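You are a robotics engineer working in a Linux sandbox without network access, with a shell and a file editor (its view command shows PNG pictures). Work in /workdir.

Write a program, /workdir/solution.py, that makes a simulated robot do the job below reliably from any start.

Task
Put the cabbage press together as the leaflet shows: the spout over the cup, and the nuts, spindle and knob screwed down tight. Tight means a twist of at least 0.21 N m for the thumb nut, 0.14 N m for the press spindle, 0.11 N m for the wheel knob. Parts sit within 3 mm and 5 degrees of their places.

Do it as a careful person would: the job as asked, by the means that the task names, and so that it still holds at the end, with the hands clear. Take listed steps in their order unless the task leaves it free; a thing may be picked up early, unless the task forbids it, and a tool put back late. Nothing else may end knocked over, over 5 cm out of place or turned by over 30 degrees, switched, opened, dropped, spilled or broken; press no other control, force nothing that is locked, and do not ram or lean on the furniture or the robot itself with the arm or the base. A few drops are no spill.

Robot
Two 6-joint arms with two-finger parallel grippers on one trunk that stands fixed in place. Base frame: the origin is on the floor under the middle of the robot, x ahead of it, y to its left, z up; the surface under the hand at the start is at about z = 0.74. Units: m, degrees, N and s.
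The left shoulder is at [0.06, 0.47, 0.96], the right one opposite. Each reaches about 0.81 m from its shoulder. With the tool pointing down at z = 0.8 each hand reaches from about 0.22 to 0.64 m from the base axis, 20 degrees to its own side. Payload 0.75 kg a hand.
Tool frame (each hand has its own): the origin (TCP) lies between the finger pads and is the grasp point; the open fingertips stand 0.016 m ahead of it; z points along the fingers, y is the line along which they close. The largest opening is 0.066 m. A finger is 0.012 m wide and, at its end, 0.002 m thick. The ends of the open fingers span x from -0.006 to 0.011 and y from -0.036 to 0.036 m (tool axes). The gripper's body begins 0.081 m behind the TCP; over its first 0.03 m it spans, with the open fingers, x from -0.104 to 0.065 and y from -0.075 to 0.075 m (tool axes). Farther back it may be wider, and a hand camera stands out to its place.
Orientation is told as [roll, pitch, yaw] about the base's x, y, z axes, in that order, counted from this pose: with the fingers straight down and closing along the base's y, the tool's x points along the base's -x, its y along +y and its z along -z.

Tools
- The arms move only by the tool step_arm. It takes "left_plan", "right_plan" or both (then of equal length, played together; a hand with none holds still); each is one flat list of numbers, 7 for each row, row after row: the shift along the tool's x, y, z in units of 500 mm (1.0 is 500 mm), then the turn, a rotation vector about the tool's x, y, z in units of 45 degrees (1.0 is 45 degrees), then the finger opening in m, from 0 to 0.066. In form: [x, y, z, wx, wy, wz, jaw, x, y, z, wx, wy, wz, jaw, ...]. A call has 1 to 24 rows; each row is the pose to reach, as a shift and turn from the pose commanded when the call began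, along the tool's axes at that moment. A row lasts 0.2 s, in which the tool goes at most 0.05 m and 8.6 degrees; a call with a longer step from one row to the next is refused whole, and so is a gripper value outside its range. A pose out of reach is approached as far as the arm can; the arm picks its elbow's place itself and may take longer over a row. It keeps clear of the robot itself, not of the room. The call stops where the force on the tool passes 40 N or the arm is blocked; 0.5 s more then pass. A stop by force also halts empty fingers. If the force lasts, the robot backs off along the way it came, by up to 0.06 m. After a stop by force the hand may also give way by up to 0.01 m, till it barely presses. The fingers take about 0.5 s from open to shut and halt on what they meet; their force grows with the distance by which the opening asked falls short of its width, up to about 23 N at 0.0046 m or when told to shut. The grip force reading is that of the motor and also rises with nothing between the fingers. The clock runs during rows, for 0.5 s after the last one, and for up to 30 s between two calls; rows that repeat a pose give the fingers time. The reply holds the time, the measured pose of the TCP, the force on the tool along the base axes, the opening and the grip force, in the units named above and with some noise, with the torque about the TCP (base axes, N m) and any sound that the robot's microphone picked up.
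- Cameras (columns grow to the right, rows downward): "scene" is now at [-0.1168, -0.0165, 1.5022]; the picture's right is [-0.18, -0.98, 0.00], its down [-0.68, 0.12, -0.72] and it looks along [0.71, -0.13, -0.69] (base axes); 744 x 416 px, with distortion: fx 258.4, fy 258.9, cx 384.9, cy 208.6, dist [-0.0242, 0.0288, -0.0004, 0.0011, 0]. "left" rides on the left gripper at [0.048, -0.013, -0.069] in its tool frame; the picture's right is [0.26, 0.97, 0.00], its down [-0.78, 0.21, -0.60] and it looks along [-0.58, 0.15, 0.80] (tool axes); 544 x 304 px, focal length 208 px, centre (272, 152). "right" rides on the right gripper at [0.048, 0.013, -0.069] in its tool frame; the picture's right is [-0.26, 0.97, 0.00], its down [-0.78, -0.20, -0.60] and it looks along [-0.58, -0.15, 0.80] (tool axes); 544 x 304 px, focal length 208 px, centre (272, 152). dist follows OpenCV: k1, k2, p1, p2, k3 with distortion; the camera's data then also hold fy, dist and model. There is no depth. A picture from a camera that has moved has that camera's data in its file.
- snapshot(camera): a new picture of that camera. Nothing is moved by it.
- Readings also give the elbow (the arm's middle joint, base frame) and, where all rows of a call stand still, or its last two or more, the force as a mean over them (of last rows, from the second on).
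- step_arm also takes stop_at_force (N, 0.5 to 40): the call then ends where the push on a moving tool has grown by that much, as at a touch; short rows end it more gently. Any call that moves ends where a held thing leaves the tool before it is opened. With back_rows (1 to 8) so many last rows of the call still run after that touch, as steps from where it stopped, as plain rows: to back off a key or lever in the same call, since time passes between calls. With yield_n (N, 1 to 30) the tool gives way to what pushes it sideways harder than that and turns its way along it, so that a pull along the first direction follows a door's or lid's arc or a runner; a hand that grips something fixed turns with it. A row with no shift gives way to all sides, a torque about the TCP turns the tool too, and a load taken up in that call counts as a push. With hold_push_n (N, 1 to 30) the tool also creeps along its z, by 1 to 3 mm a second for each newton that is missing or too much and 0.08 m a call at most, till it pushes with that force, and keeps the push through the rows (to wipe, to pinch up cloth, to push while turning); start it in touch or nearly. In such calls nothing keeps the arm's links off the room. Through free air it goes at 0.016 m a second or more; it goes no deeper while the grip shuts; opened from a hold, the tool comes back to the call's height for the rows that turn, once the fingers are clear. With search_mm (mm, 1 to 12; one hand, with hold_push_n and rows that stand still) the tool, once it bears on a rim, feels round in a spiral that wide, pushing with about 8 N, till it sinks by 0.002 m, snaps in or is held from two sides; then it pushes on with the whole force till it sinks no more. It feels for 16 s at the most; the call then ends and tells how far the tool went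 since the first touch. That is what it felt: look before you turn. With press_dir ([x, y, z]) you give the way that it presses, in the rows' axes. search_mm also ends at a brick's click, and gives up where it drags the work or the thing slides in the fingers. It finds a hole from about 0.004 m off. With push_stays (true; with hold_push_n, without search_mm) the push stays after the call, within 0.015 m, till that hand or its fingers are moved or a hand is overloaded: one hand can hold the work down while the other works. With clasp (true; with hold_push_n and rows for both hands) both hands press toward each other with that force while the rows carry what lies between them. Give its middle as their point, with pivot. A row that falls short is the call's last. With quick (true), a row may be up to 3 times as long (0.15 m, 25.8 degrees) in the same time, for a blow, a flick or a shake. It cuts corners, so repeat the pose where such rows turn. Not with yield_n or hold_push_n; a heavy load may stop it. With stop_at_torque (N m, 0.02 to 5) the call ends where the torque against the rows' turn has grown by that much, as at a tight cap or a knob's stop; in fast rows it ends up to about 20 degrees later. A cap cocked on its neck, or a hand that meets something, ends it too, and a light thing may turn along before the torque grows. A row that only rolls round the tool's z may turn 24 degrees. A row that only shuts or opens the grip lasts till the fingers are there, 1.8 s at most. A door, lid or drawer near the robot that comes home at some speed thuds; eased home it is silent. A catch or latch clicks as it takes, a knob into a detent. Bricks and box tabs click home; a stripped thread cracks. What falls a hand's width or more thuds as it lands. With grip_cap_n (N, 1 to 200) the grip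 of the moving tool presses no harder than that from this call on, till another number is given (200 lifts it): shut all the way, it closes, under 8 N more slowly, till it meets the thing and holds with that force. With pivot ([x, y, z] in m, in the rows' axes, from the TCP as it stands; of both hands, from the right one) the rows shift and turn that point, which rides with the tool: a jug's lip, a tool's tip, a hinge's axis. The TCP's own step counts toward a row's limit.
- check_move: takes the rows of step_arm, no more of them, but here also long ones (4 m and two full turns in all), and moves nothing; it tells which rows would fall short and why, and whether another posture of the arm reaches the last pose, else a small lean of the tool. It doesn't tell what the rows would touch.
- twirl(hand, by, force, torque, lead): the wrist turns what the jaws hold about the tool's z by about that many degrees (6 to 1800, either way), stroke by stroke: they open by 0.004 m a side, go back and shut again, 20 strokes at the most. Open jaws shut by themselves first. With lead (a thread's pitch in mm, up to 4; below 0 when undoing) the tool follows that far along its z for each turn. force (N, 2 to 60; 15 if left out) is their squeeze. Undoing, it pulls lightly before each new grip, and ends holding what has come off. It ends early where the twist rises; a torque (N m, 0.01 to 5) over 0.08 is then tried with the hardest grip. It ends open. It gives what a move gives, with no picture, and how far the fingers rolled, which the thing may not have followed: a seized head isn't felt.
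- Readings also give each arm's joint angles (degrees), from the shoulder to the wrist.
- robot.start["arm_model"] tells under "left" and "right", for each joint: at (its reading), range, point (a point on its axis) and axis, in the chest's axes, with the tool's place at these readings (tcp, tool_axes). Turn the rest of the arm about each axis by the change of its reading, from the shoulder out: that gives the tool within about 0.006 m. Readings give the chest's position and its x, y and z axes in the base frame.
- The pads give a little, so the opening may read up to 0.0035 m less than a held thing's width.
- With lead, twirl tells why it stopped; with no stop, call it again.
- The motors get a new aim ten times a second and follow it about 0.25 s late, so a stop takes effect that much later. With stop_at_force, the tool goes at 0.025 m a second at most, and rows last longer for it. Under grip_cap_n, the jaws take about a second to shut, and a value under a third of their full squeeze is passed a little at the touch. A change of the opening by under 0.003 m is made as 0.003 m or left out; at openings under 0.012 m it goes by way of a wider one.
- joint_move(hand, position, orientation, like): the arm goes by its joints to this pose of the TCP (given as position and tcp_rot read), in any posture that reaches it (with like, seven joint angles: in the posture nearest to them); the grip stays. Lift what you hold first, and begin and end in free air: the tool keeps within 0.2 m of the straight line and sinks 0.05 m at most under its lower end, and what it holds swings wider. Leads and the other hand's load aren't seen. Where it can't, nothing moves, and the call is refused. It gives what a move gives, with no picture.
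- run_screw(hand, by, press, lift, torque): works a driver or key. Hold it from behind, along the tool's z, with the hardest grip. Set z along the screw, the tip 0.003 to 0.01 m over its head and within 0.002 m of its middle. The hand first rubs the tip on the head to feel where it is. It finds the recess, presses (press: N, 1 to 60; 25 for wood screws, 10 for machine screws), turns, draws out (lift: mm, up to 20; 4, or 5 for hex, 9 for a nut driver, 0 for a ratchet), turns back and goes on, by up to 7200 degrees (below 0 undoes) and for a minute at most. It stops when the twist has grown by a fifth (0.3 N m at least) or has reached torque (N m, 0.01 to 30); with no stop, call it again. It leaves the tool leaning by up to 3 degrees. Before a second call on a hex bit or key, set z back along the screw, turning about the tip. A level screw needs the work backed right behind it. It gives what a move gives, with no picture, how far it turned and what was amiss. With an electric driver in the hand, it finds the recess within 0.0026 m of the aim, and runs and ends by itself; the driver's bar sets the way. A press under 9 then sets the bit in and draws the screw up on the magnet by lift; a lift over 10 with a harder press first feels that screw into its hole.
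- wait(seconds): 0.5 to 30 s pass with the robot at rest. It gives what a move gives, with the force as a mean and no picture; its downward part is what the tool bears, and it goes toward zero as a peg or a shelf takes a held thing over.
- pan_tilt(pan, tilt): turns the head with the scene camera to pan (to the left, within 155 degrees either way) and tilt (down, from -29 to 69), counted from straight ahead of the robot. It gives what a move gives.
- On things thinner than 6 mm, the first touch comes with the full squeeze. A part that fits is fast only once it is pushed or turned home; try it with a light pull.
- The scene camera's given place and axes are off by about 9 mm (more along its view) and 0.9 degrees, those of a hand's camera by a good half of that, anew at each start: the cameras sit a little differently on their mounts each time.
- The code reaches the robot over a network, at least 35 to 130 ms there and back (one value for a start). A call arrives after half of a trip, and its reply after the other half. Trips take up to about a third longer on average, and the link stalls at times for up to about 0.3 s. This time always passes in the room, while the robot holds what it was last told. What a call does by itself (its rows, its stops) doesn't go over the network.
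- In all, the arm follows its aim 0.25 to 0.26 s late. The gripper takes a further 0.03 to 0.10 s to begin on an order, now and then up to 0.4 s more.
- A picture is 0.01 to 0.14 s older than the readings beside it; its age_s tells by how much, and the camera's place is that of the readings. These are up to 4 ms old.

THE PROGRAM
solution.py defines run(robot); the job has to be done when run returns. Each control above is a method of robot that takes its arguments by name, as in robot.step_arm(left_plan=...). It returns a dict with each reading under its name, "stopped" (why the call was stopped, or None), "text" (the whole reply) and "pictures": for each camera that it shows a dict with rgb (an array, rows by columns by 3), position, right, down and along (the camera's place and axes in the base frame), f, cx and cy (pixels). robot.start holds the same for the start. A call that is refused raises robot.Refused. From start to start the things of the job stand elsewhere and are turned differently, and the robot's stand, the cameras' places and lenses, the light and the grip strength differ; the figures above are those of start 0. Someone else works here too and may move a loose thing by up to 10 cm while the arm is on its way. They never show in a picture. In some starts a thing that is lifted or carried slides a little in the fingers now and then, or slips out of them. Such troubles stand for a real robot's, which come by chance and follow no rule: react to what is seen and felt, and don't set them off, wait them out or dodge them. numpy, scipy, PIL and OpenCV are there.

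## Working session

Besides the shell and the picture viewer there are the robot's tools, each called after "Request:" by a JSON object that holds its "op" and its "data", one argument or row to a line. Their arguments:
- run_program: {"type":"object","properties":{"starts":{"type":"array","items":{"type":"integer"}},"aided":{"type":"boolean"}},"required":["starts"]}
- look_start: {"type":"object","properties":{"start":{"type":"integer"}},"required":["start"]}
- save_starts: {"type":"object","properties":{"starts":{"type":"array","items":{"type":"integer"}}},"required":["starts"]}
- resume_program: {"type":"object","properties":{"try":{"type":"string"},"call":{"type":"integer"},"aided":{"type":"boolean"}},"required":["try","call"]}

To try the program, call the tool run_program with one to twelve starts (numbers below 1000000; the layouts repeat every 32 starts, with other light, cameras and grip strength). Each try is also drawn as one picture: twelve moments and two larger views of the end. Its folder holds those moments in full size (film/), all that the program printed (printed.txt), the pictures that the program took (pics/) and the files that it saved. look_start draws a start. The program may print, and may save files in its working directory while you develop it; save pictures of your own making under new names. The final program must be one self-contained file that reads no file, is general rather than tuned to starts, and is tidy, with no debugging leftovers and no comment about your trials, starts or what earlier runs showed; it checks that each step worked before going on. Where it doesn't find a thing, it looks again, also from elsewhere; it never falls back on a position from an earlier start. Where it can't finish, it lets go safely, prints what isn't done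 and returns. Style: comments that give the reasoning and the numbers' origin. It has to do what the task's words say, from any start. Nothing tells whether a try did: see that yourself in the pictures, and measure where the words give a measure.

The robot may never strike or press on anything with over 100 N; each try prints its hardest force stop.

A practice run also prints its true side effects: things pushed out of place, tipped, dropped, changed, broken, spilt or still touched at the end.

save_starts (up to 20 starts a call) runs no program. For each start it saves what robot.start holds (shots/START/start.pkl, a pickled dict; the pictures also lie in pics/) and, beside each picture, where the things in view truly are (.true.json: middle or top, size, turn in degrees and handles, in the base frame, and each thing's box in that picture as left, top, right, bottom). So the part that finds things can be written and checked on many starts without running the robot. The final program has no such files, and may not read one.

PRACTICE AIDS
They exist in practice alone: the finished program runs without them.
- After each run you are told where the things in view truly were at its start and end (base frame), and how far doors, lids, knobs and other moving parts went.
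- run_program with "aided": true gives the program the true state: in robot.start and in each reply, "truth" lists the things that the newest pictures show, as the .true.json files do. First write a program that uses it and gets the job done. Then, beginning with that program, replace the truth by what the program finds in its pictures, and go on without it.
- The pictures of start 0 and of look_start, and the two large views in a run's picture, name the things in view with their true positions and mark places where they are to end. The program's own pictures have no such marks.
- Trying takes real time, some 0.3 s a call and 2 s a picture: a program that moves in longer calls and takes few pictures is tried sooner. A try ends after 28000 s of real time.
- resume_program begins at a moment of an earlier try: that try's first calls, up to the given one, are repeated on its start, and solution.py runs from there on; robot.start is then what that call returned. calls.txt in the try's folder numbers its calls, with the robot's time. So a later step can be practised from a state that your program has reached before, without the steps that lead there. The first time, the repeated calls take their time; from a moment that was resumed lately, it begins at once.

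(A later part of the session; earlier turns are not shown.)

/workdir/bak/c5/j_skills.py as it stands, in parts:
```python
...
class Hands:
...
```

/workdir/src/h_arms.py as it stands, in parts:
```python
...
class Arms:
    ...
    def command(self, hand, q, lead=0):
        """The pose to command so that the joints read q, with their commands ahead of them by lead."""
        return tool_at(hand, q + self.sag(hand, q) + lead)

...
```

```bash
cd /workdir; cat src/h_arms.py src/i_eyes.py
```

```text
from g2_plans import *

# ----------------------------------------------------------------------------
# Moving the arms. Poses are true poses; the joint offsets are taken out on the way to the robot.
# ----------------------------------------------------------------------------

# Measured as command less reading over many moves: the arm's weight bends each joint by this much
# for each metre of its lever, and friction holds it behind by a fixed angle and a share of that bend.
GIVE = np.array([0, 2.2, 2.05, 8, 6, 0]) * DEG
FRICTION, LOADED_FRICTION = np.array([0.29, 0.11, 0.14, 0.12, 0.12, 0.5]) * DEG, 0.55
# The heavier parts, in units of that weight.
WEIGHT = dict(beam=0.5, pan=0.3, sleeve=0.15, plunger=0.15, basket=0.15, wheel=0.15, spindle=0.1)
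PARK = {hand: pose((0.29, side * 0.40, 1.06), FINGERS_DOWN) for hand, side in zip(HANDS, (1, -1))}


class Trouble(Exception):
    """A step did not work out."""


def sag(hand, q, load):
    """How far the commands must lie off a posture to bear the arm, whose weight acts about 5 cm beyond the wrist, and a load."""
    *_, bent, tool = links(hand, q[..., None, :] + 1e-4 * np.eye(7, 6, -1))
    height = bent[..., 2, 3] + 0.05 * bent[..., 2, 2] + load * tool[..., 2, 3]
    return GIVE * (height[..., 1:] - height[..., :1]) / 1e-4


def lifted(hand, T, height, inward):
    """The joints for the pose raised to a height and drawn toward the shoulder, farther if reach asks for it."""
    way = unit((SHOULDER[hand] - T[:3, 3]) * [1, 1, 0])
    trials = shifted(T, max(height - T[2, 3], 0) * EZ + np.outer(inward + np.arange(0, 0.1, 0.005), way))
    q, spare = joints_for(hand, trials)
    return np.clip(q[np.argmax(spare > 4 * MM)], JOINT_LOW, JOINT_HIGH)


def paced(hand, corners):
    """Postures for the rows along a joint path: rounded at its corners and slow at both ends."""
    fine = np.vstack([np.linspace(a, b, 60, endpoint=False) for a, b in zip(corners, corners[1:])] + [corners[-1:]])
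    T = tool_at(hand, fine)
    shift = np.linalg.norm(np.diff(T[:, :3, 3], axis=0), axis=1)
    swing = np.arccos(np.clip((np.einsum('nij,nij->n', T[1:, :3, :3], T[:-1, :3, :3]) - 1) / 2, -1, 1))
    gone = np.r_[0, np.cumsum(shift)]
    stride = np.minimum(0.044, 0.014 + 0.4 * np.minimum(gone, gone[-1] - gone))[1:]
    clock = np.r_[0, np.cumsum(np.maximum(shift / stride, swing / (7.8 * DEG)) + 1e-9)]
    ticks = np.linspace(0, clock[-1], int(np.ceil(clock[-1])) + 1)
    q = np.stack([np.interp(ticks, clock, joint) for joint in fine.T], -1)
    q[1:-1] = (q[:-2] + 2 * q[1:-1] + q[2:]) / 4
    return q


class Arms:
    def __init__(self, robot, world):
        self.robot, self.world, self.reading = robot, world, robot.start
        self.bias, self.roughness = ({hand: np.full(6, first) for hand in HANDS} for first in (0.0, 1.0))
        self.aim = {hand: self.command(hand, world.joints[hand]) for hand in HANDS}   # as last commanded
        self.jaw, self.adrift = dict.fromkeys(HANDS, WIDE), set(HANDS)

    def call(self, control, **arguments):
        self.reading = getattr(self.robot, control)(**arguments)
        self.world.update(self.reading)
        note_call(self, control, arguments)  #dev
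        return self.reading

    def reading_for(self, hand, T):
        """What the joints read when the tool truly lies at T."""
        return joints_for(hand, nudged(T, -self.world.slop[hand]))[0] - self.world.offsets[hand]

    def sag(self, hand, q):
        return sag(hand, q, WEIGHT.get(kind_of(self.world.held(hand) or 'nothing'), 0)) + self.bias[hand]

    def friction(self, hand, q):
        return self.roughness[hand] * (FRICTION + LOADED_FRICTION * np.abs(self.sag(hand, q) - self.bias[hand]))

    def command(self, hand, q, lead=0):
        """The pose to command so that the joints read q, with their commands ahead of them by lead."""
        return tool_at(hand, q + self.sag(hand, q) + lead)

    def play(self, tracks, **options):
        """Command a list of poses for one hand or both; returns why it was stopped, or None."""
        for first in range(0, len(next(iter(tracks.values()))), 24):
            plans = {}
            for hand, track in tracks.items():
                steps = [inverse(self.aim[hand]) @ T for T in track[first:first + 24]]
                rows = [[*S[:3, 3] / 0.5, *turn_of(S) / (45 * DEG), self.jaw[hand]] for S in steps]
                plans[hand + '_plan'] = np.ravel(rows).tolist()
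            reading = self.call('step_arm', **plans, **options)
            stopped = reading['stopped'] or ('out of reach' if 'out of reach' in reading['text'] else None)
            for hand, track in tracks.items():
                self.aim[hand] = track[first:first + 24][-1]
                if stopped or 'hold_push_n' in options:
                    self.lose_aim(hand)
            note_aim(self)  #dev
            if stopped:
                return stopped
        return None

    def lose_aim(self, hand):
        """The robot has changed the commanded pose by itself, so that it is only roughly known."""
        reset = 'the measured one' in self.reading['text']
        self.aim[hand] = read_pose(self.reading, hand) if reset else self.command(hand, self.world.joints[hand])
        self.adrift.add(hand)

    def regain_aim(self, hand):
        """Rows count from the commanded pose, so it has to be known: a joint move on the spot sets it."""
        if hand in self.adrift:
            self.aim[hand] = T = self.command(hand, self.world.joints[hand])
            self.call('joint_move', hand=hand, position=T[:3, 3].tolist(), like=list(self.reading[hand + '_joint angles']),
                      orientation=Rotation.from_matrix(T[:3, :3] @ FINGERS_DOWN).as_euler('xyz', degrees=True).tolist())
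            self.adrift.remove(hand)

    def line(self, hand, goal, stride=0.04, count=1, start=None):
        """Poses on the straight way from the commanded one to a goal."""
        start = self.aim[hand] if start is None else start
        step = step_between(start, goal)
        count = int(np.ceil(max(size(step[:3]) / stride, size(step[3:]) / (7 * DEG), count)))
        return [nudged(start, step * (k + 1) / count) for k in range(count)]

    def grip(self, hand, opening, **options):
        self.jaw[hand] = float(np.clip(opening, 0, WIDE))
        self.play({hand: [self.aim[hand]]}, **options)

    def load(self, hand):
        name = self.world.held(hand)
        return None if name is None else moved(self.world.poses[name], SKIN[kind_of(name)])

    def cloud(self, hand):
        return arm_cloud(hand, self.world.posture(hand), self.world.opening[hand], self.load(hand))

    def route(self, hand, goal, other):
        """Postures on a free way to the goal: direct if there is room, else over the top."""
        room, here = Room(self.world, hand, other=other), self.world.at(hand)
        first, last = self.world.posture(hand), joints_for(hand, goal)[0]
        opening = max(self.world.opening[hand], self.jaw[hand])
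        ways = [[first, last]] + [[first, lifted(hand, here, z, inward), lifted(hand, goal, z, inward), last]
                                  for inward in (0, 0.07, 0.15) for z in (0.84, 0.89, 0.94, 0.99, 1.04, 1.09, 1.14)]
        best = -np.inf, None
        for q in sorted((paced(hand, way) for way in ways), key=len):
            fine = np.stack([q[:-1], (q[:-1] + q[1:]) / 2], 1).reshape(-1, 6)
            fine = np.vstack([fine, q[-1:]])
            gaps, places = room.gaps(arm_cloud(hand, fine, opening, self.load(hand))), tool_at(hand, fine)[:, :3, 3]
            # Under way the arm cuts corners and wants 2 cm; near the ends it has what the ends have.
            away = [np.linalg.norm(places - places[k], axis=1) for k in (0, -1)]
            wanted = np.minimum(np.minimum(gaps[0] + 0.15 * away[0], max(gaps[-1], 0) + 0.15 * away[1]) - 2 * MM, 0.02)
            best = max(best, (float((gaps - wanted).min()), q), key=lambda pair: pair[0])
            if best[0] >= 0:
                break
        return best

    def travel(self, hand, goal):
        """Go to a pose through free air; the other arm is parked first if it is in the way."""
        other = OTHER[hand]
        self.regain_aim(hand)
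        spare, q = self.route(hand, goal, self.cloud(other))
        if goal is not PARK[hand] and not self.world.held(other):
            near = Room(self.world, hand, dict.fromkeys(self.world.parts()), self.cloud(other), floor=False)
            if near.around(goal, self.jaw[hand], self.load(hand)) < 0.03 or spare < min(self.route(hand, goal, None)[0], 0):
                self.travel(other, PARK[other])
                spare, q = self.route(hand, goal, self.cloud(other))
        note('travel', hand, goal[:3, 3], 'spare', round(spare / MM, 1), 'rows', len(q))  #dev
        if spare < -8 * MM:
            raise Trouble(f'no free way for the {hand} arm')
        q, track = np.vstack([q[:-1] - self.world.offsets[hand], self.reading_for(hand, goal)]), []
        ways = np.tanh(np.diff(q, axis=0) / (0.2 * DEG))
        for T in self.command(hand, q[1:], self.friction(hand, q[1:]) * ways):
            track += self.line(hand, T, 0.049, start=track[-1] if track else None)
        stopped = self.play({hand: track})
        if stopped:
            raise Trouble(f'the {hand} arm was stopped: {stopped}')
        self.learn(hand, ways[-1])

    def lead(self, hand):
        """How far the joints' commands now lie ahead of them, beyond what is reckoned with."""
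        q = self.world.joints[hand]
        return joints_for(hand, self.aim[hand])[0] - self.sag(hand, q) - q

    def learn(self, hand, way):
        """After a move through free air, the lead that was not foreseen corrects the sag and the friction."""
        lead, friction = self.lead(hand), self.friction(hand, self.world.joints[hand])
        way = np.where(np.abs(way) > 0.9, np.sign(way), np.sign(lead) * (np.abs(lead) > friction))
        excess = np.abs(way) * lead - way * friction
        self.bias[hand] = np.clip(self.bias[hand] + 0.55 * excess, -2 * DEG, 2 * DEG)
        self.roughness[hand] = np.clip(self.roughness[hand] * (1 + 0.2 * np.clip(way * excess / friction, -1, 1)), 0.6, 1.8)

    def urge(self, hand, change):
        """The lead for that change. Joints that are to stay get little, so that their friction holds them."""
        friction = self.friction(hand, self.world.joints[hand])
        return np.where(np.abs(change) > 0.05 * DEG, np.sign(change) * friction, np.clip(self.lead(hand), -0.4 * friction, 0.4 * friction))

    def straight(self, hand, goal, stride):
        """The commands for a straight way to a near pose."""
        q, end = self.world.joints[hand], self.reading_for(hand, goal)
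        lead = self.urge(hand, end - q)
        track = self.line(hand, self.command(hand, end, lead), stride, start=self.command(hand, q, lead))
        return self.line(hand, track[0], 0.049) + track[1:]

    def glide(self, hand, goal, stride=0.012, free=False, **options):
        """Go straight to a near pose; free tells that nothing is touched there."""
        before = self.world.joints[hand]
        stopped = self.play({hand: self.straight(hand, goal, stride)}, **options)
        if free and stopped:
            raise Trouble(f'the {hand} hand was stopped: {stopped}')
        if free:
            self.learn(hand, np.tanh((self.world.joints[hand] - before) / (0.25 * DEG)))
        return stopped

    def inch(self, hand, point, shifts, joints=(1, 1, 0, 0, 1, 0)):
        """Changes of only some joints that shift a point of the tool about that far. The elbow sticks most."""
        tool = self.world.at(hand)
        J = (passed_on(tool, pose(carry(tool, point))) @ jacobian(hand, self.world.posture(hand)))[:3] * joints
        return shifts @ np.linalg.solve(J @ J.T + 0.02 ** 2 * np.eye(3), J)

    def shift_joints(self, hand, change, stride=0.012, **options):
        return self.glide(hand, nudged(tool_at(hand, self.world.posture(hand) + change), self.world.slop[hand]), stride, **options)

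    def dip(self, hand, point, depth, **options):
        """Lower the tool by the shoulder alone. Near the shoulder's height that is straight down, and no other joint comes unstuck."""
        level = abs(carry(self.world.at(hand), point)[2] - SHOULDER[hand][2]) < 0.1
        return self.shift_joints(hand, self.inch(hand, point, -depth * EZ, (0, 1, 0, 0, not level, 0)), 0.004, **options)

    def wiggle(self, hand, point, middle, radius, press):
        """Lead a point of the tool once round a middle and back to it, while it bears on something by that overtravel."""
        angles = np.linspace(0, 2.5 * np.pi, 11) + self.world.random.uniform(0, 2 * np.pi)
        ring = np.vstack([radius * np.c_[np.cos(angles), np.sin(angles), 0 * angles], np.zeros((2, 3))])
        shifts = (middle - carry(self.world.at(hand), point)) * [1, 1, 0] + ring - press * EZ
        q = self.world.joints[hand] + self.inch(hand, point, shifts)
        ways = np.tanh((np.diff(q, axis=0, prepend=self.world.joints[hand][None]) + [0, 0.06 * DEG, 0, 0, 0, 0]) / (0.03 * DEG))
        return self.play({hand: list(self.command(hand, q, self.friction(hand, q) * ways))})

    def settle(self, hand, goal, point=np.zeros(3), across=1.3 * MM, upward=2.5 * MM, tries=4):
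        """Work against the joints' friction till a point of the tool lies where the goal pose has it."""
        for attempt in range(tries + 1):
            tool = self.world.at(hand)
            miss, turned = carry(goal, point) - carry(tool, point), size(step_between(tool, goal)[3:])
            note('   settle', hand, (miss / MM).round(1), round(turned / DEG, 1), (self.bias[hand] / DEG).round(1)[:5], self.roughness[hand].round(1)[:5])  #dev
            if attempt == tries or size(miss[:2]) < across and abs(miss[2]) < upward and turned < 1.5 * DEG:
                return miss
            if abs(miss[2]) > 6 * MM or size(miss[:2]) > 3 * MM or turned > 1.5 * DEG:
                self.glide(hand, goal, free=True)
            else:
                self.shift_joints(hand, self.inch(hand, point, miss), free=True)
from h_arms import *

# ----------------------------------------------------------------------------
# Looking.
# ----------------------------------------------------------------------------

# A fit counts from this share of matched edges on. Bare steel mirrors its surroundings and shows fewer.
GOOD_FIT = dict()


def white_balance(rgb):
    """Gains that make the table grey; it is the commonest bright colour."""
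    colours = rgb[::2, ::2].reshape(-1, 3) / 255
    light = colours.mean(1)
    bright = colours[(light > np.percentile(light, 55)) & (light < 0.96)]
    off = np.linalg.norm(tint_of(bright) - np.median(tint_of(bright), 0), axis=1)
    table = np.median(bright[off <= np.median(off)], 0)
    return table.mean() / table


class Eyes:
    def __init__(self, arms):
        self.arms, self.world, self.balance = arms, arms.world, {}

    def picture(self, camera):
        reply = self.arms.robot.snapshot(camera=camera)
        shot = reply['pictures'][camera]
        note_picture(self.world, camera, reply)  #dev
        if camera not in self.balance:
            self.balance[camera] = white_balance(shot['rgb'])
        return Picture(shot, self.balance[camera])

    def fit(self, camera, picture, name):
        """Fit one thing to a picture. True if it is there, False if not, None if it is out of sight.

        A part may have slid in the fingers or been pushed, so a poor fit is tried again with more leeway.
        """
        world, good = self.world, GOOD_FIT.get(kind_of(name), 0.36)
        fit, leeway = Fit(world, camera + ' camera', picture, name).run(), None
        if name not in HANDS and world.parents[name] != 'base' and fit.quality < good + 0.15:
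            wide = Fit(world, camera + ' camera', picture, name, world.leeway(name)).run()
            if wide.quality > max(fit.quality + 0.08, good) and wide.count > 0.7 * fit.count:
                note_fit(fit, False)  #dev
                fit, leeway = wide, world.leeway(name)
        found = fit.quality > good if fit.count else None
        note_fit(fit, found)  #dev
        if found:
            if leeway is not None:
                world.loosen(name, leeway)
            fit.absorb()
        return found

    def look(self, camera, *names):
        """Take a picture and fit the named things; returns those that were found."""
        picture = self.picture(camera)
        return [name for name in names if self.fit(camera, picture, name)]

    def look_at_press(self, camera, *names):
        """The same for the press as far as it stands, and the named things."""
        built = [name for name in self.world.parts() if self.world.parents[name] == 'base' and name not in names]
        return self.look(camera, 'base', *built[::-1], *names)

    def sees(self, hand, T, point):
        """Whether nothing but the thing at the point itself lies on the line of sight from that tool pose."""
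        eye = (T @ self.world.poses[hand + ' camera'])[:3, 3]
        balls = np.c_[np.linspace(eye, point + 0.045 * unit(eye - point), 25), np.zeros(25)]
        other = arm_cloud(OTHER[hand], self.world.posture(OTHER[hand]), self.world.opening[OTHER[hand]])
        return Room(self.world, hand, other=other, floor=False).gaps(balls) > 2 * MM

    def face(self, hand, point, far, slant, heading=None):
        """Bring a hand's camera to where it sees a point. False if there is no such place."""
        room = Room(self.world, hand, other=self.arms.cloud(OTHER[hand]))
        for T in viewpoints(self.world, hand, point, far, slant, heading)[:400]:
            if room.around(T, self.arms.jaw[hand], self.arms.load(hand)) > 0.025 and self.sees(hand, T, point):
                self.arms.travel(hand, T)
                return True
        return False
```

```bash
cd /workdir; cat src/j_skills.py src/k_screws.py dev/exp.py dev/rec.py
```

```text
from i_eyes import *

# ----------------------------------------------------------------------------
# Taking parts up and putting them in their places.
# ----------------------------------------------------------------------------

# Where a part's foot comes to rest, in mm from the pedestal's foot; the yaws that it may have there, in
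# degrees (None: any); how far above that it meets its guide; and its play there. A screw is put
# on the start of its thread, and sinks by the thread's length when it is turned.
Seat = namedtuple('Seat', 'place yaws entry play')
SEATS = {'cup': Seat((-77.5, 0, 13.8), None, 4.5, 1.2), 'pan': Seat((0, 0, 40), (180,), 6, 0.6),
         'basket': Seat((0, 0, 50), None, 5, 1), 'plunger': Seat((0, 0, 55), None, 57, 1.5),
         'sleeve 1': Seat((0, ROD_Y, 14), None, 153, 0.8), 'sleeve 2': Seat((0, -ROD_Y, 14), None, 153, 0.8),
         'beam': Seat((0, 0, 135), (90, -90), 32, 0.5),
         'nut 1': Seat((0, ROD_Y, 158), None, 9, 0.3), 'nut 2': Seat((0, -ROD_Y, 158), None, 9, 0.3),
         'spindle': Seat((0, 0, 151), None, 0, 0.5), 'wheel': Seat((0, 0, 176), None, 26, 1), 'knob': Seat((0, 0, 198), None, 4, 0.5)}
HOVER = 0.025                            # a part arrives this far over its guide
PRESS = 5 * MM                           # overtravel that makes the soft arm bear on a thing with about 3 N


class Lost(Trouble):
    """A part is not where it was thought to be."""


def seat_poses(name):
    """The poses that a part may have in the press, in the base's frame."""
    seat = SEATS[name]
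    return np.array([pose(np.multiply(seat.place, MM), about(2, yaw * DEG)) for yaw in seat.yaws or range(0, 360, 15)])


def levelled(T):
    """The same pose, tipped upright."""
    return pose(T[:3, 3], turn(unit(np.cross(T[:3, 2], EZ)) * lean_of(T)) @ T[:3, :3])


class Carrying:
    """One part on its way in one hand."""

    def __init__(self, arms, eyes, name, hand):
        self.arms, self.eyes, self.world, self.name, self.hand = arms, eyes, arms.world, name, hand
        self.grips, self.cameras = GRIPS[kind_of(name)], [hand]
        self.parent, self.target = None, None

    def check(self, stopped, doing):
        if stopped:
            raise Trouble(f'{doing} the {self.name}: {stopped}')

    def take(self, grip, rise):
        """Grip the part and lift it straight up."""
        arms, world, name, hand = self.arms, self.world, self.name, self.hand
        arms.jaw[hand] = self.grips.opening
        arms.travel(hand, backed_off(world.at(name) @ grip))
        for distance in (0.02, 0):
            if not self.eyes.look(hand, name):
                raise Lost(f'the {name} is not where it was')
            arms.settle(hand, backed_off(world.at(name) @ grip, distance), across=1.5 * MM, tries=2 if distance else 4)
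        self.eyes.look(hand, name)
        arms.grip(hand, 0)
        if abs(world.opening[hand] - self.grips.width + 1 * MM) > 3.5 * MM:
            raise Trouble(f'the grip on the {name} is {world.opening[hand] / MM:.0f} mm wide')
        world.attach(name, hand)
        world.loosen(name, world.play(name, (0.7, 2, 0.7), (1, 1.5, 1)))
        self.check(arms.glide(hand, shifted(world.at(hand), rise * EZ)), 'lifting')
        self.eyes.look(hand, name)

    def aim_at(self, parent, target):
        self.parent, self.target = parent, target

    def foot(self):
        return self.world.poses[self.name][:3, 3]

    def miss(self):
        """Where the part's foot is, seen from its target."""
        return self.world.at(self.name)[:3, 3] - (self.world.at(self.parent) @ self.target)[:3, 3]

    def tool_for(self, height):
        return shifted(self.world.at(self.parent) @ self.target, height * EZ) @ inverse(self.world.poses[self.name])

    def look(self):
        for camera in self.cameras:
            self.eyes.look_at_press(camera, self.name) if self.parent else self.eyes.look(camera, self.name)
        note('   AT', self.name, (self.miss() / MM).round(1), 'lean', (self.world.at(self.name)[:2, 2] / DEG).round(1))  #dev

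    def arrive(self, height, watched):
        """Carry the part to that height over its target; the other hand's camera may come to watch."""
        world = self.world
        self.arms.travel(self.hand, self.tool_for(height))
        world.loosen(self.name, world.play(self.name, (0.3, 0.1, 0.3), (0.7, 0.7, 0.3)))
        if watched:
            self.call_watcher(height - HOVER)

    def call_watcher(self, height):
        point = (self.world.at(self.parent) @ self.target)[:3, 3] + height * EZ
        if len(self.cameras) == 1 and self.eyes.face(OTHER[self.hand], point, 0.2, 55 * DEG):
            self.cameras.append(OTHER[self.hand])

    def line_up(self, height):
        """Bring the part over its guide, by what the cameras see."""
        for above, across in ((12 * MM, 2 * MM), (5 * MM, 1 * MM)):
            self.look()
            if self.miss()[2] > height + above - 4 * MM or above < 6 * MM:
                self.arms.settle(self.hand, self.tool_for(height + above), self.foot(), across, upward=3 * MM)

    def bear_down(self, height, within):
        """Lower the part to that height, and wiggle it while it is held up. True if it got there."""
        arms = self.arms
        self.check(arms.dip(self.hand, self.foot(), self.miss()[2] - height + PRESS), 'lowering')
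        for radius in (1.2, 2.2, 3.2):
            note('   DOWN', self.name, (self.miss() / MM).round(1), 'wanted', height / MM)  #dev
            if self.miss()[2] < height + within:
                break
            middle = (self.world.at(self.parent) @ self.target)[:3, 3]
            self.check(arms.wiggle(self.hand, self.foot(), middle, radius * MM, PRESS + 1 * MM), 'wiggling')
        self.world.loosen(self.name, self.world.play(self.name, (0.5, 0.1, 0.5), (0.5, 1, 0.3)))
        self.look()
        return self.miss()[2] < height + within

    def enter(self, entry):
        """Get the part into the guide that begins that far over its target."""
        depth = min(entry, 4 * MM)
        for _ in range(4):
            self.line_up(entry)
            if self.bear_down(entry - depth, 1.5 * MM):
                return
            self.check(self.arms.dip(self.hand, self.foot(), -0.008), 'lifting')
            self.call_watcher(entry)
        raise Trouble(f'the {self.name} does not go in')

    def sink(self):
        """Lower the part along its guide, by stretches short enough that a jam stays gentle."""
        for _ in range(9):
            left = self.miss()[2]
            if left < 10 * MM:
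                break
            wanted = max(left - 0.035, 5 * MM)
            self.check(self.arms.glide(self.hand, self.tool_for(wanted), 0.008), 'lowering')
            if self.miss()[2] > wanted + 8 * MM:
                self.bear_down(self.miss()[2] - 4 * MM, 1.5 * MM)
        if self.miss()[2] > 1 * MM and not self.bear_down(0, 1.5 * MM):
            raise Trouble(f'the {self.name} does not go all the way down')

    def release(self):
        arms, world = self.arms, self.world
        arms.aim[self.hand], here = arms.aim[self.hand], arms.command(self.hand, world.joints[self.hand])
        arms.play({self.hand: arms.line(self.hand, here)})         # no push is left that would jerk the opening fingers
        world.attach(self.name, None)
        arms.grip(self.hand, self.grips.opening)
        world.loosen(self.name, doubt(1, 1.5))
        arms.glide(self.hand, backed_off(world.at(self.hand)))
        self.look()
from j_skills import *

# ----------------------------------------------------------------------------
# Screwing down, by strokes of the wrist's roll with the fingers upright on the part's axis.
# ----------------------------------------------------------------------------

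# Pitch and length of each thread in mm, from the parts' descent, and the task's twist in N m.
Thread = namedtuple('Thread', 'pitch length tight')
THREADS = dict(nut=Thread(1.25, 8, 0.21), spindle=Thread(6, 31, 0.14), knob=Thread(1.25, 8, 0.11))
STROKE = 158 * DEG                       # to either side of the roll's middle
MARGIN = 0.075                           # N m beyond the twist asked: twice the scatter of its reading


def upright(hand, point, roll=0.0):
    """The pose with the fingers straight down at a point and the wrist's roll at that angle."""
    return pose(point, aimed(heading_to(hand, point), 0, roll))


def rolled(T, angle, pitch=0.0):
    """The rows that roll the tool from a pose, 23.5 degrees at a time, and follow a thread."""
    count = int(np.ceil(abs(angle) / (23.5 * DEG)))
    return [T @ pose(EZ * pitch * MM * part / (2 * np.pi), about(2, part)) for part in angle * np.arange(1, count + 1) / count]


class Screwing:
    """One part being screwed down by one hand."""

    def __init__(self, arms, eyes, name, seat, hand):
        self.arms, self.eyes, self.world = arms, eyes, arms.world
        self.name, self.seat, self.hand, self.thread = name, seat, hand, THREADS[kind_of(name)]
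        self.width = GRIPS[kind_of(name)].width
        self.frictions = [0.14]          # what the roll reads while it turns freely, in N m

    def twist(self):
        return self.arms.reading[self.hand + '_moment'][2] - np.median(self.frictions)

    def roll(self):
        return self.world.joints[self.hand][5]

    def to_go(self):
        return (self.world.at(self.name) - self.world.at('base') @ self.seat)[2, 3]

    def grip_pose(self):
        """Over the thread's axis, with the wrist wound back and the fingertips clear of what the part comes down on."""
        _, _, (height, *_), ahead = HOLDS[kind_of(self.name)]
        place = (self.world.at('base') @ self.seat)[:3, 3] + EZ * max(self.to_go() + (height + ahead) * MM, 21 * MM)
        return upright(self.hand, place, self.world.offsets[self.hand][5] - STROKE)

    def turn_by(self, angle, press=0.0):
        arms, hand, before = self.arms, self.hand, self.roll()
        start = arms.aim[hand] @ pose(press * EZ)
        stopped = arms.play({hand: [start] * (press > 0) + rolled(start, angle, self.thread.pitch)}, stop_at_torque=0.05)
        note('   ROLL', round(angle / DEG), 'at', round(self.roll() / DEG), 'M', arms.reading[hand + '_moment'][2], round(self.twist(), 2), stopped or '')  #dev
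        if stopped and 'torque' not in stopped:
            raise Trouble(f'turning the {self.name}: {stopped}')
        sunk = (self.roll() - before) / (2 * np.pi) * self.thread.pitch
        self.world.loosen(self.name, doubt(np.array([0, 0, 0.4 * sunk]), 0), -sunk * MM * np.eye(6)[2])

    def stroke(self):
        """Grip and turn as far as the wrist goes; True once the part is tight."""
        arms, hand, wanted = self.arms, self.hand, self.thread.tight + MARGIN
        arms.settle(hand, self.grip_pose(), across=1.5 * MM, upward=2 * MM, tries=3)
        arms.grip(hand, 0)
        if abs(self.world.opening[hand] - self.width) > 4 * MM:
            raise Trouble(f'the grip on the {self.name} is {self.world.opening[hand] / MM:.0f} mm wide')
        press, twist, loaded = 2 * MM, 0, 0      # a slight push keeps the part on its thread
        while self.roll() < STROKE - 2 * DEG:
            # A stop by torque comes late, and fingers that slip for long walk off the part.
            # So the last millimetres go in short steps, with a reading after each.
            free = (self.to_go() / MM - 1.2) / self.thread.pitch * 2 * np.pi
            angle = max(free, 20 * DEG) if twist < 0.07 else np.clip((wanted - twist) / 0.02, 3, 8) * DEG
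            self.turn_by(min(angle, STROKE - self.roll()), press)
            press, twist = 0, self.twist()
            if twist < 0.07:
                self.frictions.append(arms.reading[hand + '_moment'][2])
            loaded = loaded + 1 if twist > 0.07 else 0
            if twist >= wanted + EXTRA.get(self.name, 0):
                return True
            if loaded >= 10:
                return twist >= self.thread.tight
        return False

    def run(self):
        arms, world, hand = self.arms, self.world, self.hand
        arms.travel(OTHER[hand], PARK[OTHER[hand]])          # the camera's bracket sweeps a wide circle
        arms.jaw[hand] = self.width + 17 * MM
        arms.travel(hand, shifted(self.grip_pose(), 0.03 * EZ))
        for _ in range(int(self.thread.length / self.thread.pitch * np.pi / STROKE) + 5):
            self.eyes.look(hand, 'base', 'beam', self.name)
            note('   LEFT', self.name, round(self.to_go() / MM, 1)); truth_of(kind_of(self.name))  #dev
            tight = self.stroke()
            arms.grip(hand, self.width + 17 * MM)
            arms.regain_aim(hand)
            if tight:
                break
            back = -STROKE - self.roll()
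            over = arms.straight(hand, self.grip_pose() @ pose(axes=about(2, -back)), 0.02)
            if arms.play({hand: over + rolled(over[-1], back)}):
                raise Trouble(f'the {hand} wrist was stopped while it wound back')
        arms.glide(hand, shifted(world.at(hand), 0.04 * EZ), free=True)
        if not tight:
            raise Trouble(f'the {self.name} did not get tight')
EXTRA = {}
import sys; sys.path[:0]=['/workdir/dev','/workdir/src']
from rec import *
from k_screws import *
from t2 import fill,merged
class Job:
    def __init__(s,robot):
        s.world=World(robot.start); s.arms=Arms(robot,s.world); s.eyes=Eyes(s.arms); s.hands=Hands(s.arms,s.eyes)
def setup(robot):
    j=Job(robot); w,a,e=j.world,j.arms,j.eyes
    for h in HANDS:
        a.play({h:a.line(h,shifted(a.aim[h],max(1.06-a.aim[h][2,3],0)*EZ))}); a.play({h:a.line(h,PARK[h])})
    a.call('pan_tilt',pan=0,tilt=50); e.picture('scene'); tr=merged(S['truth'],robot.start['truth']); fill(w,tr); j.truth0=tr
    b=w.at('base')[:3,3]; w.add('leaflet',standing(b[0]+0.14,b[1]),doubt(10,2))
    for h in HANDS:
        hd=heading_to(h,b)
        for far,slant,da in((.33,35,0),(.27,45,-45),(.27,45,45),(.22,25,0),(.25,60,0)):
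            if e.face(h,b+0.05*EZ,far,slant*DEG,hd+da*DEG):
                pic=e.picture(h)
                for n in ['base']+[n for n in w.parts() if n not in('base','leaflet')]+([h] if far>.26 else []): e.fit(h,pic,n)
        a.travel(h,PARK[h])
        note(h,(w.offsets[h]/DEG).round(1),(np.sqrt(np.diag(w.cov)[w.rows[h+' offsets']])/DEG).round(2),w.poses[h+' camera'][:3,3]/MM)
    checkpoint(j,'calibrated'); return j
SEAT=dict(cup=(-77.5,0,13.8,None),pan=(0,0,40,(180,)),basket=(0,0,50,None),plunger=(0,0,55,None),beam=(0,0,135,(90,-90)),spindle=(0,0,120,None),wheel=(0,0,175,None),knob=(0,0,189,None))
SEAT.update({'sleeve 1':(0,85,14,None),'sleeve 2':(0,-85,14,None),'nut 1':(0,85,151,None),'nut 2':(0,-85,151,None)})
ENTRY=dict(cup=6,pan=7,basket=6,plunger=57,sleeve=153,beam=32,nut=16,spindle=31,wheel=27,knob=13)
def seats(w,name,key=None):
    x,y,z,al=SEAT[key or name]; return [w.at('base')@pose(np.array([x,y,z])*MM,turn(a*DEG*EZ)) for a in al or range(0,360,15)]
def rel(w,name):
    T=inverse(w.at('base'))@w.at(name); sd=np.sqrt(np.diag(w.spread(name,'base')))
    note('   REL',name,(T[:3,3]/MM).round(1),'yaw',round(yaw_of(T)/DEG,1),'lean',(T[:2,2]/DEG).round(1),'sd',(sd/([MM]*3+[DEG]*3)).round(1))
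def bring(j,name,hands=HANDS,upright=False,key=None,watch=True):
    w,a,e=j.world,j.arms,j.eyes; k=kind_of(name); entry=ENTRY[k]*MM
    m=best_move(Stop(w,name,w.at(name),.04),Stop(w,name,seats(w,name,key),entry+.025,upright),hands); h=m.hand
    note('MOVE',name,h,m.cost); j.seat=inverse(w.at('base'))@m.goal; j.h=h
    j.hands.take(name,h,m.grip,.04)
    note('   in hand',(step_between(inverse(m.grip),w.poses[name])/([MM]*3+[DEG]*3)).round(1))
    a.travel(h,goal(j,name,entry+.025)); w.loosen(name,w.play(name,(.3,.1,.3),(.7,.7,.3)))
    if watch: e.face(OTHER[h],(w.at('base')@j.seat)[:3,3]+entry*EZ,.2,60*DEG)
    for up in (.015,.006):
        for c in HANDS if watch else [h]: e.look(c,'base',name)
        rel(w,name); note('   in hand',(step_between(inverse(m.grip),w.poses[name])/([MM]*3+[DEG]*3)).round(1)); a.settle(h,goal(j,name,entry+up),w.poses[name][:3,3])
    return h
def goal(j,name,height):
    w=j.world; return shifted(w.at('base')@j.seat,height*EZ)@inverse(w.poses[name])
def both_look(j,*names):
    for c in HANDS: j.eyes.look(c,'base',*names)
    for n in names: rel(j.world,n)
def lower(j,name,steps):
    w,a=j.world,j.arms
    for z in steps:
        a.glide(j.h,goal(j,name,z*MM),0.006); rel(w,name)
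def letgo(j,name):
    j.hands.release(name,j.h); both_look(j,name); truth_of('press base',kind_of(name)); checkpoint(j,name)
def search(j,name,mm=5,push=6,rows=3):
    w,a,h=j.world,j.arms,j.h; d=(w.at(h)[:3,:3].T@-EZ).tolist()
    a.play({h:[a.aim[h]]*rows},hold_push_n=push,search_mm=mm,press_dir=d); rel(w,name)
def push(j,name,force=6,rows=8):
    w,a,h=j.world,j.arms,j.h; d=(w.at(h)[:3,:3].T@-EZ).tolist()
    a.play({h:[a.aim[h]]*rows},hold_push_n=force,press_dir=d); rel(w,name)
def twirl(j,name,**k):
    w,a,h=j.world,j.arms,j.h; r=a.call('twirl',hand=h,**k); a.lose_aim(h); a.jaw[h]=w.opening[h]
    note('   TWIRL',{x:r[x] for x in r if x not in('text','pictures','truth') and not x.startswith(('right' if h=='left' else 'left','chest','head'))})
def relay(j,name,x,y,hands=HANDS):
    w,a,e=j.world,j.arms,j.eyes
    m=best_move(Stop(w,name,w.at(name),.04),Stop(w,name,[standing(x,y,t*DEG) for t in range(0,360,15)],.04),hands); h=j.h=m.hand
    note('RELAY',name,h,m.cost,'tilt',np.arccos(-m.grip[2,2])/DEG); j.hands.take(name,h,m.grip,.04)
    g=lambda z: shifted(m.goal,z*EZ)@inverse(w.poses[name])
    a.travel(h,g(.04)); e.look(h,name); a.glide(h,g(.004)); push(j,name,2,2); j.hands.release(name,h); w.loosen(name,doubt(2,2)); 
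    w.assume(name,None,standing(*w.at(name)[:2,3],yaw_of(w.at(name))),np.eye(6)[2:5],[.2*MM,.1*DEG,.1*DEG]); e.look(h,name); truth_of(kind_of(name))
def roll(j,by,step=23.5,**k):
    a,h=j.arms,j.h; n=int(np.ceil(abs(by)/step)); A=a.aim[h]; q0=j.world.joints[h][5]
    st=a.play({h:[A@pose(axes=about(2,by*DEG*(i+1)/n)) for i in range(n)]},**k); r=a.reading
    note('   ROLL',by,'went',round((j.world.joints[h][5]-q0)/DEG,1),'lag',round((joints_for(h,a.aim[h])[0][5]-j.world.joints[h][5])/DEG,1),'M',r[h+'_moment'],st or ''); return st
def q6(j): return j.world.joints[j.h][5]/DEG
def peek(j,word): j.eyes.picture(j.h); truth_of(word)
def centre(j,x,y,z):
    w,a,h=j.world,j.arms,j.h; T=w.at(h); 
    g=pose(carry(w.at('base'),np.array([x,y,z])*MM),aimed(0,0)); 
    from scipy.spatial.transform import Rotation as Ro
    R=turn(np.cross(T[:3,2],-EZ))@T[:3,:3]; g[:3,:3]=R
    return a.settle(h,g,ORIGIN,across=1.5*MM,upward=2*MM,tries=2)
def tighten(j,target,base=0.14,n=16):
    a,h=j.arms,j.h
    for k in range(n):
        m=a.reading[h+'_moment'][2]-base
        if m>=target: break
        roll(j,float(np.clip((target-m)/0.012,3,10)))
def find_spindle(j,centre,views=((.25,25),(.2,45))):
    w,a,e=j.world,j.arms,j.eyes; h='right'; c=np.array(centre)
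    e.face(h,c,.22,20*DEG); pic=e.picture(h); best=None
    for yaw in range(0,360,20):
        R=about(2,yaw*DEG)@about(1,80*DEG)
        w.add('spindle',pose(c-R[:,2]*.041,R),doubt(np.array([4,4,1.5]),8))
        f=Fit(w,h+' camera',pic,'spindle').run(); note('  yaw',yaw,round(f.quality,2),f.count)
        if best is None or f.quality*f.count>best[0]: best=f.quality*f.count,nudged(f.expected,f.step)
    w.add('spindle',best[1],doubt(np.array([3,3,1.5]),4)); e.fit(h,pic,'spindle')
    for da in(-50,50):
        if e.face(h,c,.17,40*DEG,heading_to(h,c)+da*DEG): e.look(h,'spindle','board')
    note('spindle',w.at('spindle'))
def fix(w,name):
    w.attach(name,'base')
def place(j,name,hands=HANDS,watched=False,upright=False):
    w,a,e=j.world,j.arms,j.eyes; entry=SEATS[name].entry*MM
    m=best_move(Stop(w,name,w.at(name),.04),Stop(w,name,w.at('base')@seat_poses(name),entry+HOVER,upright),hands); note('MOVE',name,m.hand,m.cost)
    c=Carrying(a,e,name,m.hand); c.take(m.grip,.04); c.aim_at('base',inverse(w.at('base'))@m.goal); c.arrive(entry+HOVER,watched); j.c=c; return c
import sys; sys.path[:0]=['/workdir/dev','/workdir/src']
import pickle,copy,time,os,numpy as np
np.set_printoptions(precision=3,suppress=True,linewidth=200)
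_f=None; S=dict(n=0,t=0.,stdout=not os.getcwd().startswith('/workdir/runs'),quiet=False,truth=None)
def note(*a):
    global _f
    if S['quiet']: return
    if S['stdout']: return print(*a)
    if _f is None: _f=open('log.txt','a')
    print(*a,file=_f,flush=True)
log=note
def note_call(arms,control,args):
    r=arms.reading; S['n']+=1; S['t']=r.get('time_s',0); hs=[h for h in('left','right') if h+'_plan' in args or args.get('hand')==h]
    o={k:(np.round(v,3).tolist() if isinstance(v,(list,float)) else v) for k,v in args.items() if not k.endswith('_plan') and k!='hand'}
    s=' '.join(f"{h[0].upper()} n={len(args.get(h+'_plan',[]))//7} p={(arms.world.at(h)[:3,3]*1000).round(1)} F={r[h+'_ft_force']} w={r[h+'_gripper_width']*1000:.1f}/{r[h+'_gripper_force']}" for h in hs)
    if not S['stdout']:
        if control=='step_arm': S['pending']=(S['n'],hs,dict(arms.world.joints),{h:arms.world.held(h) for h in hs},bool(r['stopped']) or len(o)>0,{h:r[h+'_ft_force'] for h in hs})
    extra=[l for l in r['text'].split('\n') if l.strip() and not l.startswith(('time_s','left_','right_','chest','head','left joints','right joints','stops so far'))]
    note(f"      #{S['n']} t={S['t']} {control if control!='step_arm' else ''} {s} {o or ''} {'STOP '+r['stopped'] if r['stopped'] else ''} {' | '.join(extra)}")
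def note_aim(arms):
    if not S['stdout']: pickle.dump((*S['pending'],dict(arms.aim)),open('lag.pkl','ab'))
def note_picture(world,camera,reply):
    S['n']+=1; S['truth']=reply.get('truth'); shot=reply['pictures'][camera]
    if not S['stdout']:
        import cv2
        w=copy.copy(world); w.cov=w.cov.astype(np.float32); os.makedirs('w',exist_ok=True)
        pickle.dump((w,camera,{k:v for k,v in shot.items() if k!='rgb'},S['truth']),open(f"w/{S['n']}.pkl",'wb'))
        cv2.imwrite(f"w/{S['n']}.png",shot['rgb'][...,::-1])
    note(f"      #{S['n']} picture {camera}")
def note_fit(fit,found):
    if found is None or not fit.count: return note(f"        fit {fit.name}: out of sight")
    s=fit.step/([1e-3]*3+[np.pi/180]*3)
    note(f"        fit {fit.name}: {'ok ' if found else 'NO '} q={fit.quality:.2f} n={fit.count} sur={fit.surprise:.0f} step={s.round(1)}")
def checkpoint(job,label):
    note(f"==== {label} after call {S['n']} t={S['t']} cpu={time.process_time():.0f}")
    if not S['stdout']:
        r=job.arms.robot; job.arms.robot=None; pickle.dump((job,S['n']),open(f"ck{S['n']}.pkl",'wb')); job.arms.robot=r
def resume(robot,run,n):
    job,S['n']=pickle.load(open(f'/workdir/runs/{run}/ck{n}.pkl','rb')); job.arms.robot=robot
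    if not hasattr(job.arms,'roughness'): job.arms.bias={h:np.zeros(6) for h in('left','right')}; job.arms.roughness={h:np.ones(6) for h in('left','right')}
    note('resumed',run,n,'time',robot.start.get('time_s')); return job
def truth_of(*words):
    for t in S['truth'] or []:
        if any(w in t['name'] for w in words): note('        TRUTH',t['name'],t['centre'],'yaw',t['yaw'],'tilt',t['tilt'],t['foot_top_z'],{k:v for k,v in t.items() if k not in('name','centre','yaw','tilt','foot_top_z','size','box')} or '')
```

```bash
cd /workdir; mkdir -p bak/c6; cp -r src dev bak/c6/; python3 - <<'E'
import re
p='dev/exp.py'; s=open(p).read()
s=s.replace("from t2 import fill,merged\n","from t2 import fill,merged\nimport j_skills; j_skills.Hands=type('Hands',(),{})\n").replace("; s.hands=Hands(s.arms,s.eyes)","")
open(p,'w').write(s)
p='src/j_skills.py'; s=open(p).read()
s=s.replace("        arms.aim[self.hand], here = arms.aim[self.hand], arms.command(self.hand, world.joints[self.hand])\n","        here = arms.command(self.hand, world.joints[self.hand])\n")
open(p,'w').write(s)
E
cat dev/lg.sh dev/t2.py dev/lay.py dev/show.py dev/zoom.py
```

```text
#!/bin/bash
# lg.sh RUN [from-pattern] : short log
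f=$(ls -d /workdir/runs/$1*/log.txt | head -1)
awk -v p="${2:-.}" '$0~p{f=1} f' $f | grep -vE "${3:-^ +settle|fit base: ok|picture|^travel}" | sed -E 's/ +/ /g; s/t=[0-9.]+ //; s/ w=[0-9.]+\/0\.[0-9]//' | cut -c1-${4:-170}
import sys; sys.path[:0]=['/workdir/dev','/workdir/src']
from f_sight import *
from proto import balance,drawe,mont,up
import geo,pickle,time
NAMES={'press base':'base','juice cup':'cup','juice pan':'pan','slatted press basket':'basket','press plunger':'plunger','column sleeve':'sleeve','cross beam':'beam','hand wheel':'wheel','thumb nut':'nut','wheel knob':'knob','peg board':'board','press spindle':'spindle'}
def tpose(t):
    n=t['name']; x,y,z=t['centre']; a=t['yaw']*DEG
    if n=='press base': return standing(x,y,a+np.pi/2)@pose((0.026,0,0))
    if n=='juice pan': return standing(x,y,a)@pose((0,0.0095,0))@pose(axes=turn(-np.pi/2*EZ))
    return standing(x,y,a,t['foot_top_z'][0])
def fill(w,truths,sd=3):
    for t in truths:
        n=NAMES.get(t['name'])
        if n in(None,'spindle'): continue
        if n in('nut','sleeve'): n+=' 2' if n+' 1' in w.poses else ' 1'
        w.add(n,tpose(t),doubt(np.array([sd,sd,.2]),np.array([.1,.1,sd/2])))
if __name__=='__main__':
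  run=sys.argv[1]; L=pickle.load(open(f'runs/{run}/log.pkl','rb')); st=pickle.load(open(f"shots/{int(run.split('start')[1])%32}/start.pkl",'rb'))
  w=World(st); fill(w,geo.truths(run)); t0=time.time()
  for k,(what,r,c) in enumerate(L):
    if 'left_position' in r: w.update(r)
    if what[0]=='snap' and what[1]!='scene' and what[2]!='leaflet':
        p=r['pictures'][what[1]]; pic=Picture(p,balance(p)); o=''
        for n in ['base']+[n for n in w.parts() if n!='base']:
            f=Fit(w,what[1]+' camera',pic,n).run()
            if f.count:
                o+=f' {n[:4]} {f.quality:.2f}/{f.surprise:.0f}'
                if f.quality>0.35: f.absorb()
        if k%8==0 or k<12: print(k,what[1],o)
  print(time.time()-t0)
  for h in HANDS: print(h,(w.offsets[h]/DEG).round(1),(np.sqrt(np.diag(w.cov)[w.rows[h+' offsets']])/DEG).round(2),w.poses[h+' camera'][:3,3]/MM,np.sqrt(np.diag(w.cov)[w.rows[h+' camera']])[:3]/MM)
  w2=World(st); fill(w2,geo.truths(run))
  for n in w.parts(): print(n,(step_between(w2.at(n),w.at(n))/([MM]*3+[DEG]*3))[[0,1,5]].round(1),end='; ')
def merged(*lists):
    out={}
    for l in lists:
        for t in l:
            if t['name'] in NAMES and not any(u['name']==t['name'] and size(np.subtract(u['centre'],t['centre']))<0.01 for u in out.values()): out[len(out)]=t
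    out=list(out.values())
    if not any(t['name']=='peg board' for t in out):
        sl=sorted([t for t in out if t['name']=='column sleeve'],key=lambda t:t['centre'][1]); a=sl[0]['yaw']*DEG
        out.append(dict(name='peg board',centre=np.array(sl[0]['centre'])+0.005*np.array([np.cos(a),np.sin(a),0]),yaw=sl[0]['yaw'],foot_top_z=[0.74]))
    return out
import json,numpy as np,cv2,sys
def things(s):
    th={}
    for c in ['scene','left','right']:
        try: d=json.load(open(f'/workdir/shots/{s}/pics/000_{c}.true.json'))
        except: continue
        for t in d['things']: th[(t['name'],tuple(t['centre']))]=t
    return list(th.values())
if __name__=='__main__':
    S=330; W=int(1.0*S);H=int(0.62*S); M=np.full((H*7,W*5,3),255,np.uint8)
    col={'juice cup':(200,200,0),'juice pan':(120,120,120),'slatted press basket':(40,100,160),'press plunger':(80,160,220),'column sleeve':(0,0,0),'cross beam':(0,140,0),'hand wheel':(0,0,220),'thumb nut':(0,190,230),'press spindle':(255,0,255),'wheel knob':(0,0,0),'press base':(0,140,0),'peg board':(80,160,220),'press leaflet':(255,150,150)}
    for s in range(32):
        im=M[s//5*H:s//5*H+H,s%5*W:s%5*W+W]; P=lambda x,y:(int((0.6-y)*S),int((0.82-x)*S))
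        for sy in(.47,-.47): cv2.circle(im,P(.06,sy),int(.6*S),(255,200,150),1)
        for t in things(s):
            n=t['name']; x,y,z=t['centre']; a=np.radians(t['yaw']); u=np.array([np.cos(a),np.sin(a)]); v=u[::-1]*[-1,1]; c=np.array([x,y]); w,d,h=t['size']
            if n in('cross beam','press base','peg board','press leaflet'): cv2.polylines(im,[np.array([P(*(c+i*u*w/2+j*v*d/2)) for i,j in((1,1),(1,-1),(-1,-1),(-1,1))])],True,col[n],1)
            else: cv2.circle(im,P(x,y),int(w/2*S),col.get(n,(220,220,220)),-1 if w<.05 else 2)
        cv2.putText(im,str(s),(3,14),0,.5,(0,0,0)); cv2.rectangle(im,(0,0),(W-1,H-1),(0,0,0),1)
    cv2.imwrite('/workdir/v/a.png',M)
"""show.py RUN N [N...] : draws the model (as the filter had it before the picture, or after fits with -f) over pictures"""
import sys,glob; sys.path[:0]=['/workdir/dev','/workdir/src']
from rec import *
from i_eyes import *
from mont import mont,up
def rundir(r): return sorted(glob.glob(f'/workdir/runs/{r}*'))[0]
def load(run,n):
    d=rundir(run); w,cam,shot,truth=pickle.load(open(f'{d}/w/{n}.pkl','rb')); w.cov=w.cov.astype(float)
    shot['rgb']=cv2.imread(f'{d}/w/{n}.png')[...,::-1].copy(); return w,cam,shot,truth
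def overlay(w,cam,shot,s=2,names=None,im=None):
    pic=Picture(shot); im=up(shot['rgb'],s) if im is None else im
    for n in names if names is not None else w.parts()+list(HANDS):
        e=Edges(pic,w.at(cam+' camera'),w.solids(n),w.scenery(cam+' camera',n),4)
        for u in e.at: cv2.circle(im,tuple(((u+0.5)*s-0.5).round().astype(int)),1,(255,0,255) if n not in HANDS else (0,255,255),-1)
    return im
if __name__=='__main__':
    a=[x for x in sys.argv[1:] if not x.startswith('-')]; ims=[]; s=1.5 if len(a)>3 else 2
    for n in a[1:]:
        w,cam,shot,_=load(a[0],n)
        im=up(shot['rgb'],s) if '-r' in sys.argv or cam+' camera' not in w.poses else overlay(w,cam,shot,s)
        cv2.putText(im,f'{n} {cam}',(4,16),0,.55,(255,255,0),2); ims.append(im)
    mont(ims,min(2,len(ims)))
"""zoom.py RUN name scale N.. : crops round a part"""
import sys; sys.path[:0]=['/workdir/dev','/workdir/src']
from show import *
run,name,s=sys.argv[1],sys.argv[2],float(sys.argv[3]); ims=[]
for n in [x for x in sys.argv[4:] if x[0]!='-']:
    w,cam,shot,tr=load(run,n); pic=Picture(shot); u=pic.pixels(carry(inverse(w.at(cam+' camera'))@w.at(name),MIDDLE[kind_of(name)]))
    im=overlay(w,cam,shot,s) if '-o' in sys.argv else up(shot['rgb'],s); im=np.pad(im,((300,300),(300,300),(0,0))); x,y=(np.clip(u,0,pic.extent)*s).astype(int)+300
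    im=im[y-220:y+220,x-260:x+260].copy(); cv2.putText(im,f'{n} {cam}',(4,16),0,.55,(255,255,0),2); ims.append(im)
mont(ims,min(3,len(ims)))
```

Request:
{"op": "resume_program", "data": {
  "try": "045_start7",
  "call": 532,
  "aided": true
}}

```text
start 7: the program crashed; ended at 830 s after 12 calls; force stops 0; side effects: none; picture: runs/049_start7/film.png
truly, at the start (base frame, m): juice cup middle [0.356, 0.288, 0.753], turned 63.0 degrees; juice pan middle [0.335, 0.474, 0.755], turned -17.0 degrees; slatted press basket middle [0.497, 0.325, 0.771], turned 174.0 degrees; press plunger middle [0.276, -0.071, 0.772], turned -90.0 degrees; column sleeve middle [0.506, -0.073, 0.812], turned -83.0 degrees; column sleeve middle [0.513, -0.128, 0.812], turned -83.0 degrees; cross beam middle [0.367, -0.142, 0.748], turned -93.0 degrees; hand wheel middle [0.269, -0.186, 0.747], turned -107.0 degrees; thumb nut middle [0.559, 0.132, 0.747], turned 41.0 degrees; thumb nut middle [0.244, 0.024, 0.747], turned -93.0 degrees; press spindle middle [0.593, -0.195, 0.753], turned 23.0 degrees; wheel knob middle [0.266, 0.339, 0.751], turned 47.0 degrees; press base middle [0.419, 0.11, 0.823], turned -90.0 degrees; peg board middle [0.514, -0.133, 0.758], turned -83.0 degrees; press leaflet middle [0.706, 0.134, 0.873], turned -91.0 degrees; red dip pot middle [0.52, 0.57, 0.762], turned -90.0 degrees
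truly, at the end (base frame, m): juice cup middle [0.368, 0.11, 0.767], turned 45.0 degrees; juice pan middle [0.435, 0.11, 0.795], turned -90.0 degrees; slatted press basket middle [0.445, 0.11, 0.821], turned 91.0 degrees; press plunger middle [0.446, 0.108, 0.827], turned -60.0 degrees; column sleeve middle [0.445, 0.195, 0.814], turned -147.0 degrees; column sleeve middle [0.445, 0.025, 0.814], turned -45.0 degrees; cross beam middle [0.445, 0.11, 0.883], turned -90.0 degrees; hand wheel middle [0.445, 0.11, 0.924], turned 105.0 degrees; thumb nut middle [0.559, 0.132, 0.747], turned 41.0 degrees; thumb nut middle [0.445, 0.195, 0.898], turned -150.0 degrees; press spindle middle [0.445, 0.11, 0.902], turned 35.0 degrees; wheel knob middle [0.266, 0.339, 0.751], turned 47.0 degrees; press base middle [0.419, 0.11, 0.823], turned -90.0 degrees; press leaflet middle [0.706, 0.134, 0.873], turned -91.0 degrees; peg board middle [0.511, -0.132, 0.758], turned -82.0 degrees
Traceback (most recent call last):
  File "solution.py", line 6, in run
    c=Carrying(a,e,name,h); c.aim_at('base',pose((0,0,.176),j.seat[:3,:3])); c.enter(.026); truth_of('hand wheel'); c.sink(); truth_of('hand wheel'); c.release(); truth_of('hand wheel'); fix(w,name); checkpoint(j,'wheel')
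                                                                                                                                                                                                        ~~~~~~~~~~^^^^^^^^^^^
  File "/workdir/dev/rec.py", line 37, in checkpoint
    r=job.arms.robot; job.arms.robot=None; pickle.dump((job,S['n']),open(f"ck{S['n']}.pkl",'wb')); job.arms.robot=r
                                           ~~~~~~~~~~~^^^^^^^^^^^^^^^^^^^^^^^^^^^^^^^^^^^^^^^^^^^
_pickle.PicklingError: Can't pickle <class 'exp.Hands'>: attribute lookup Hands on exp failed
```

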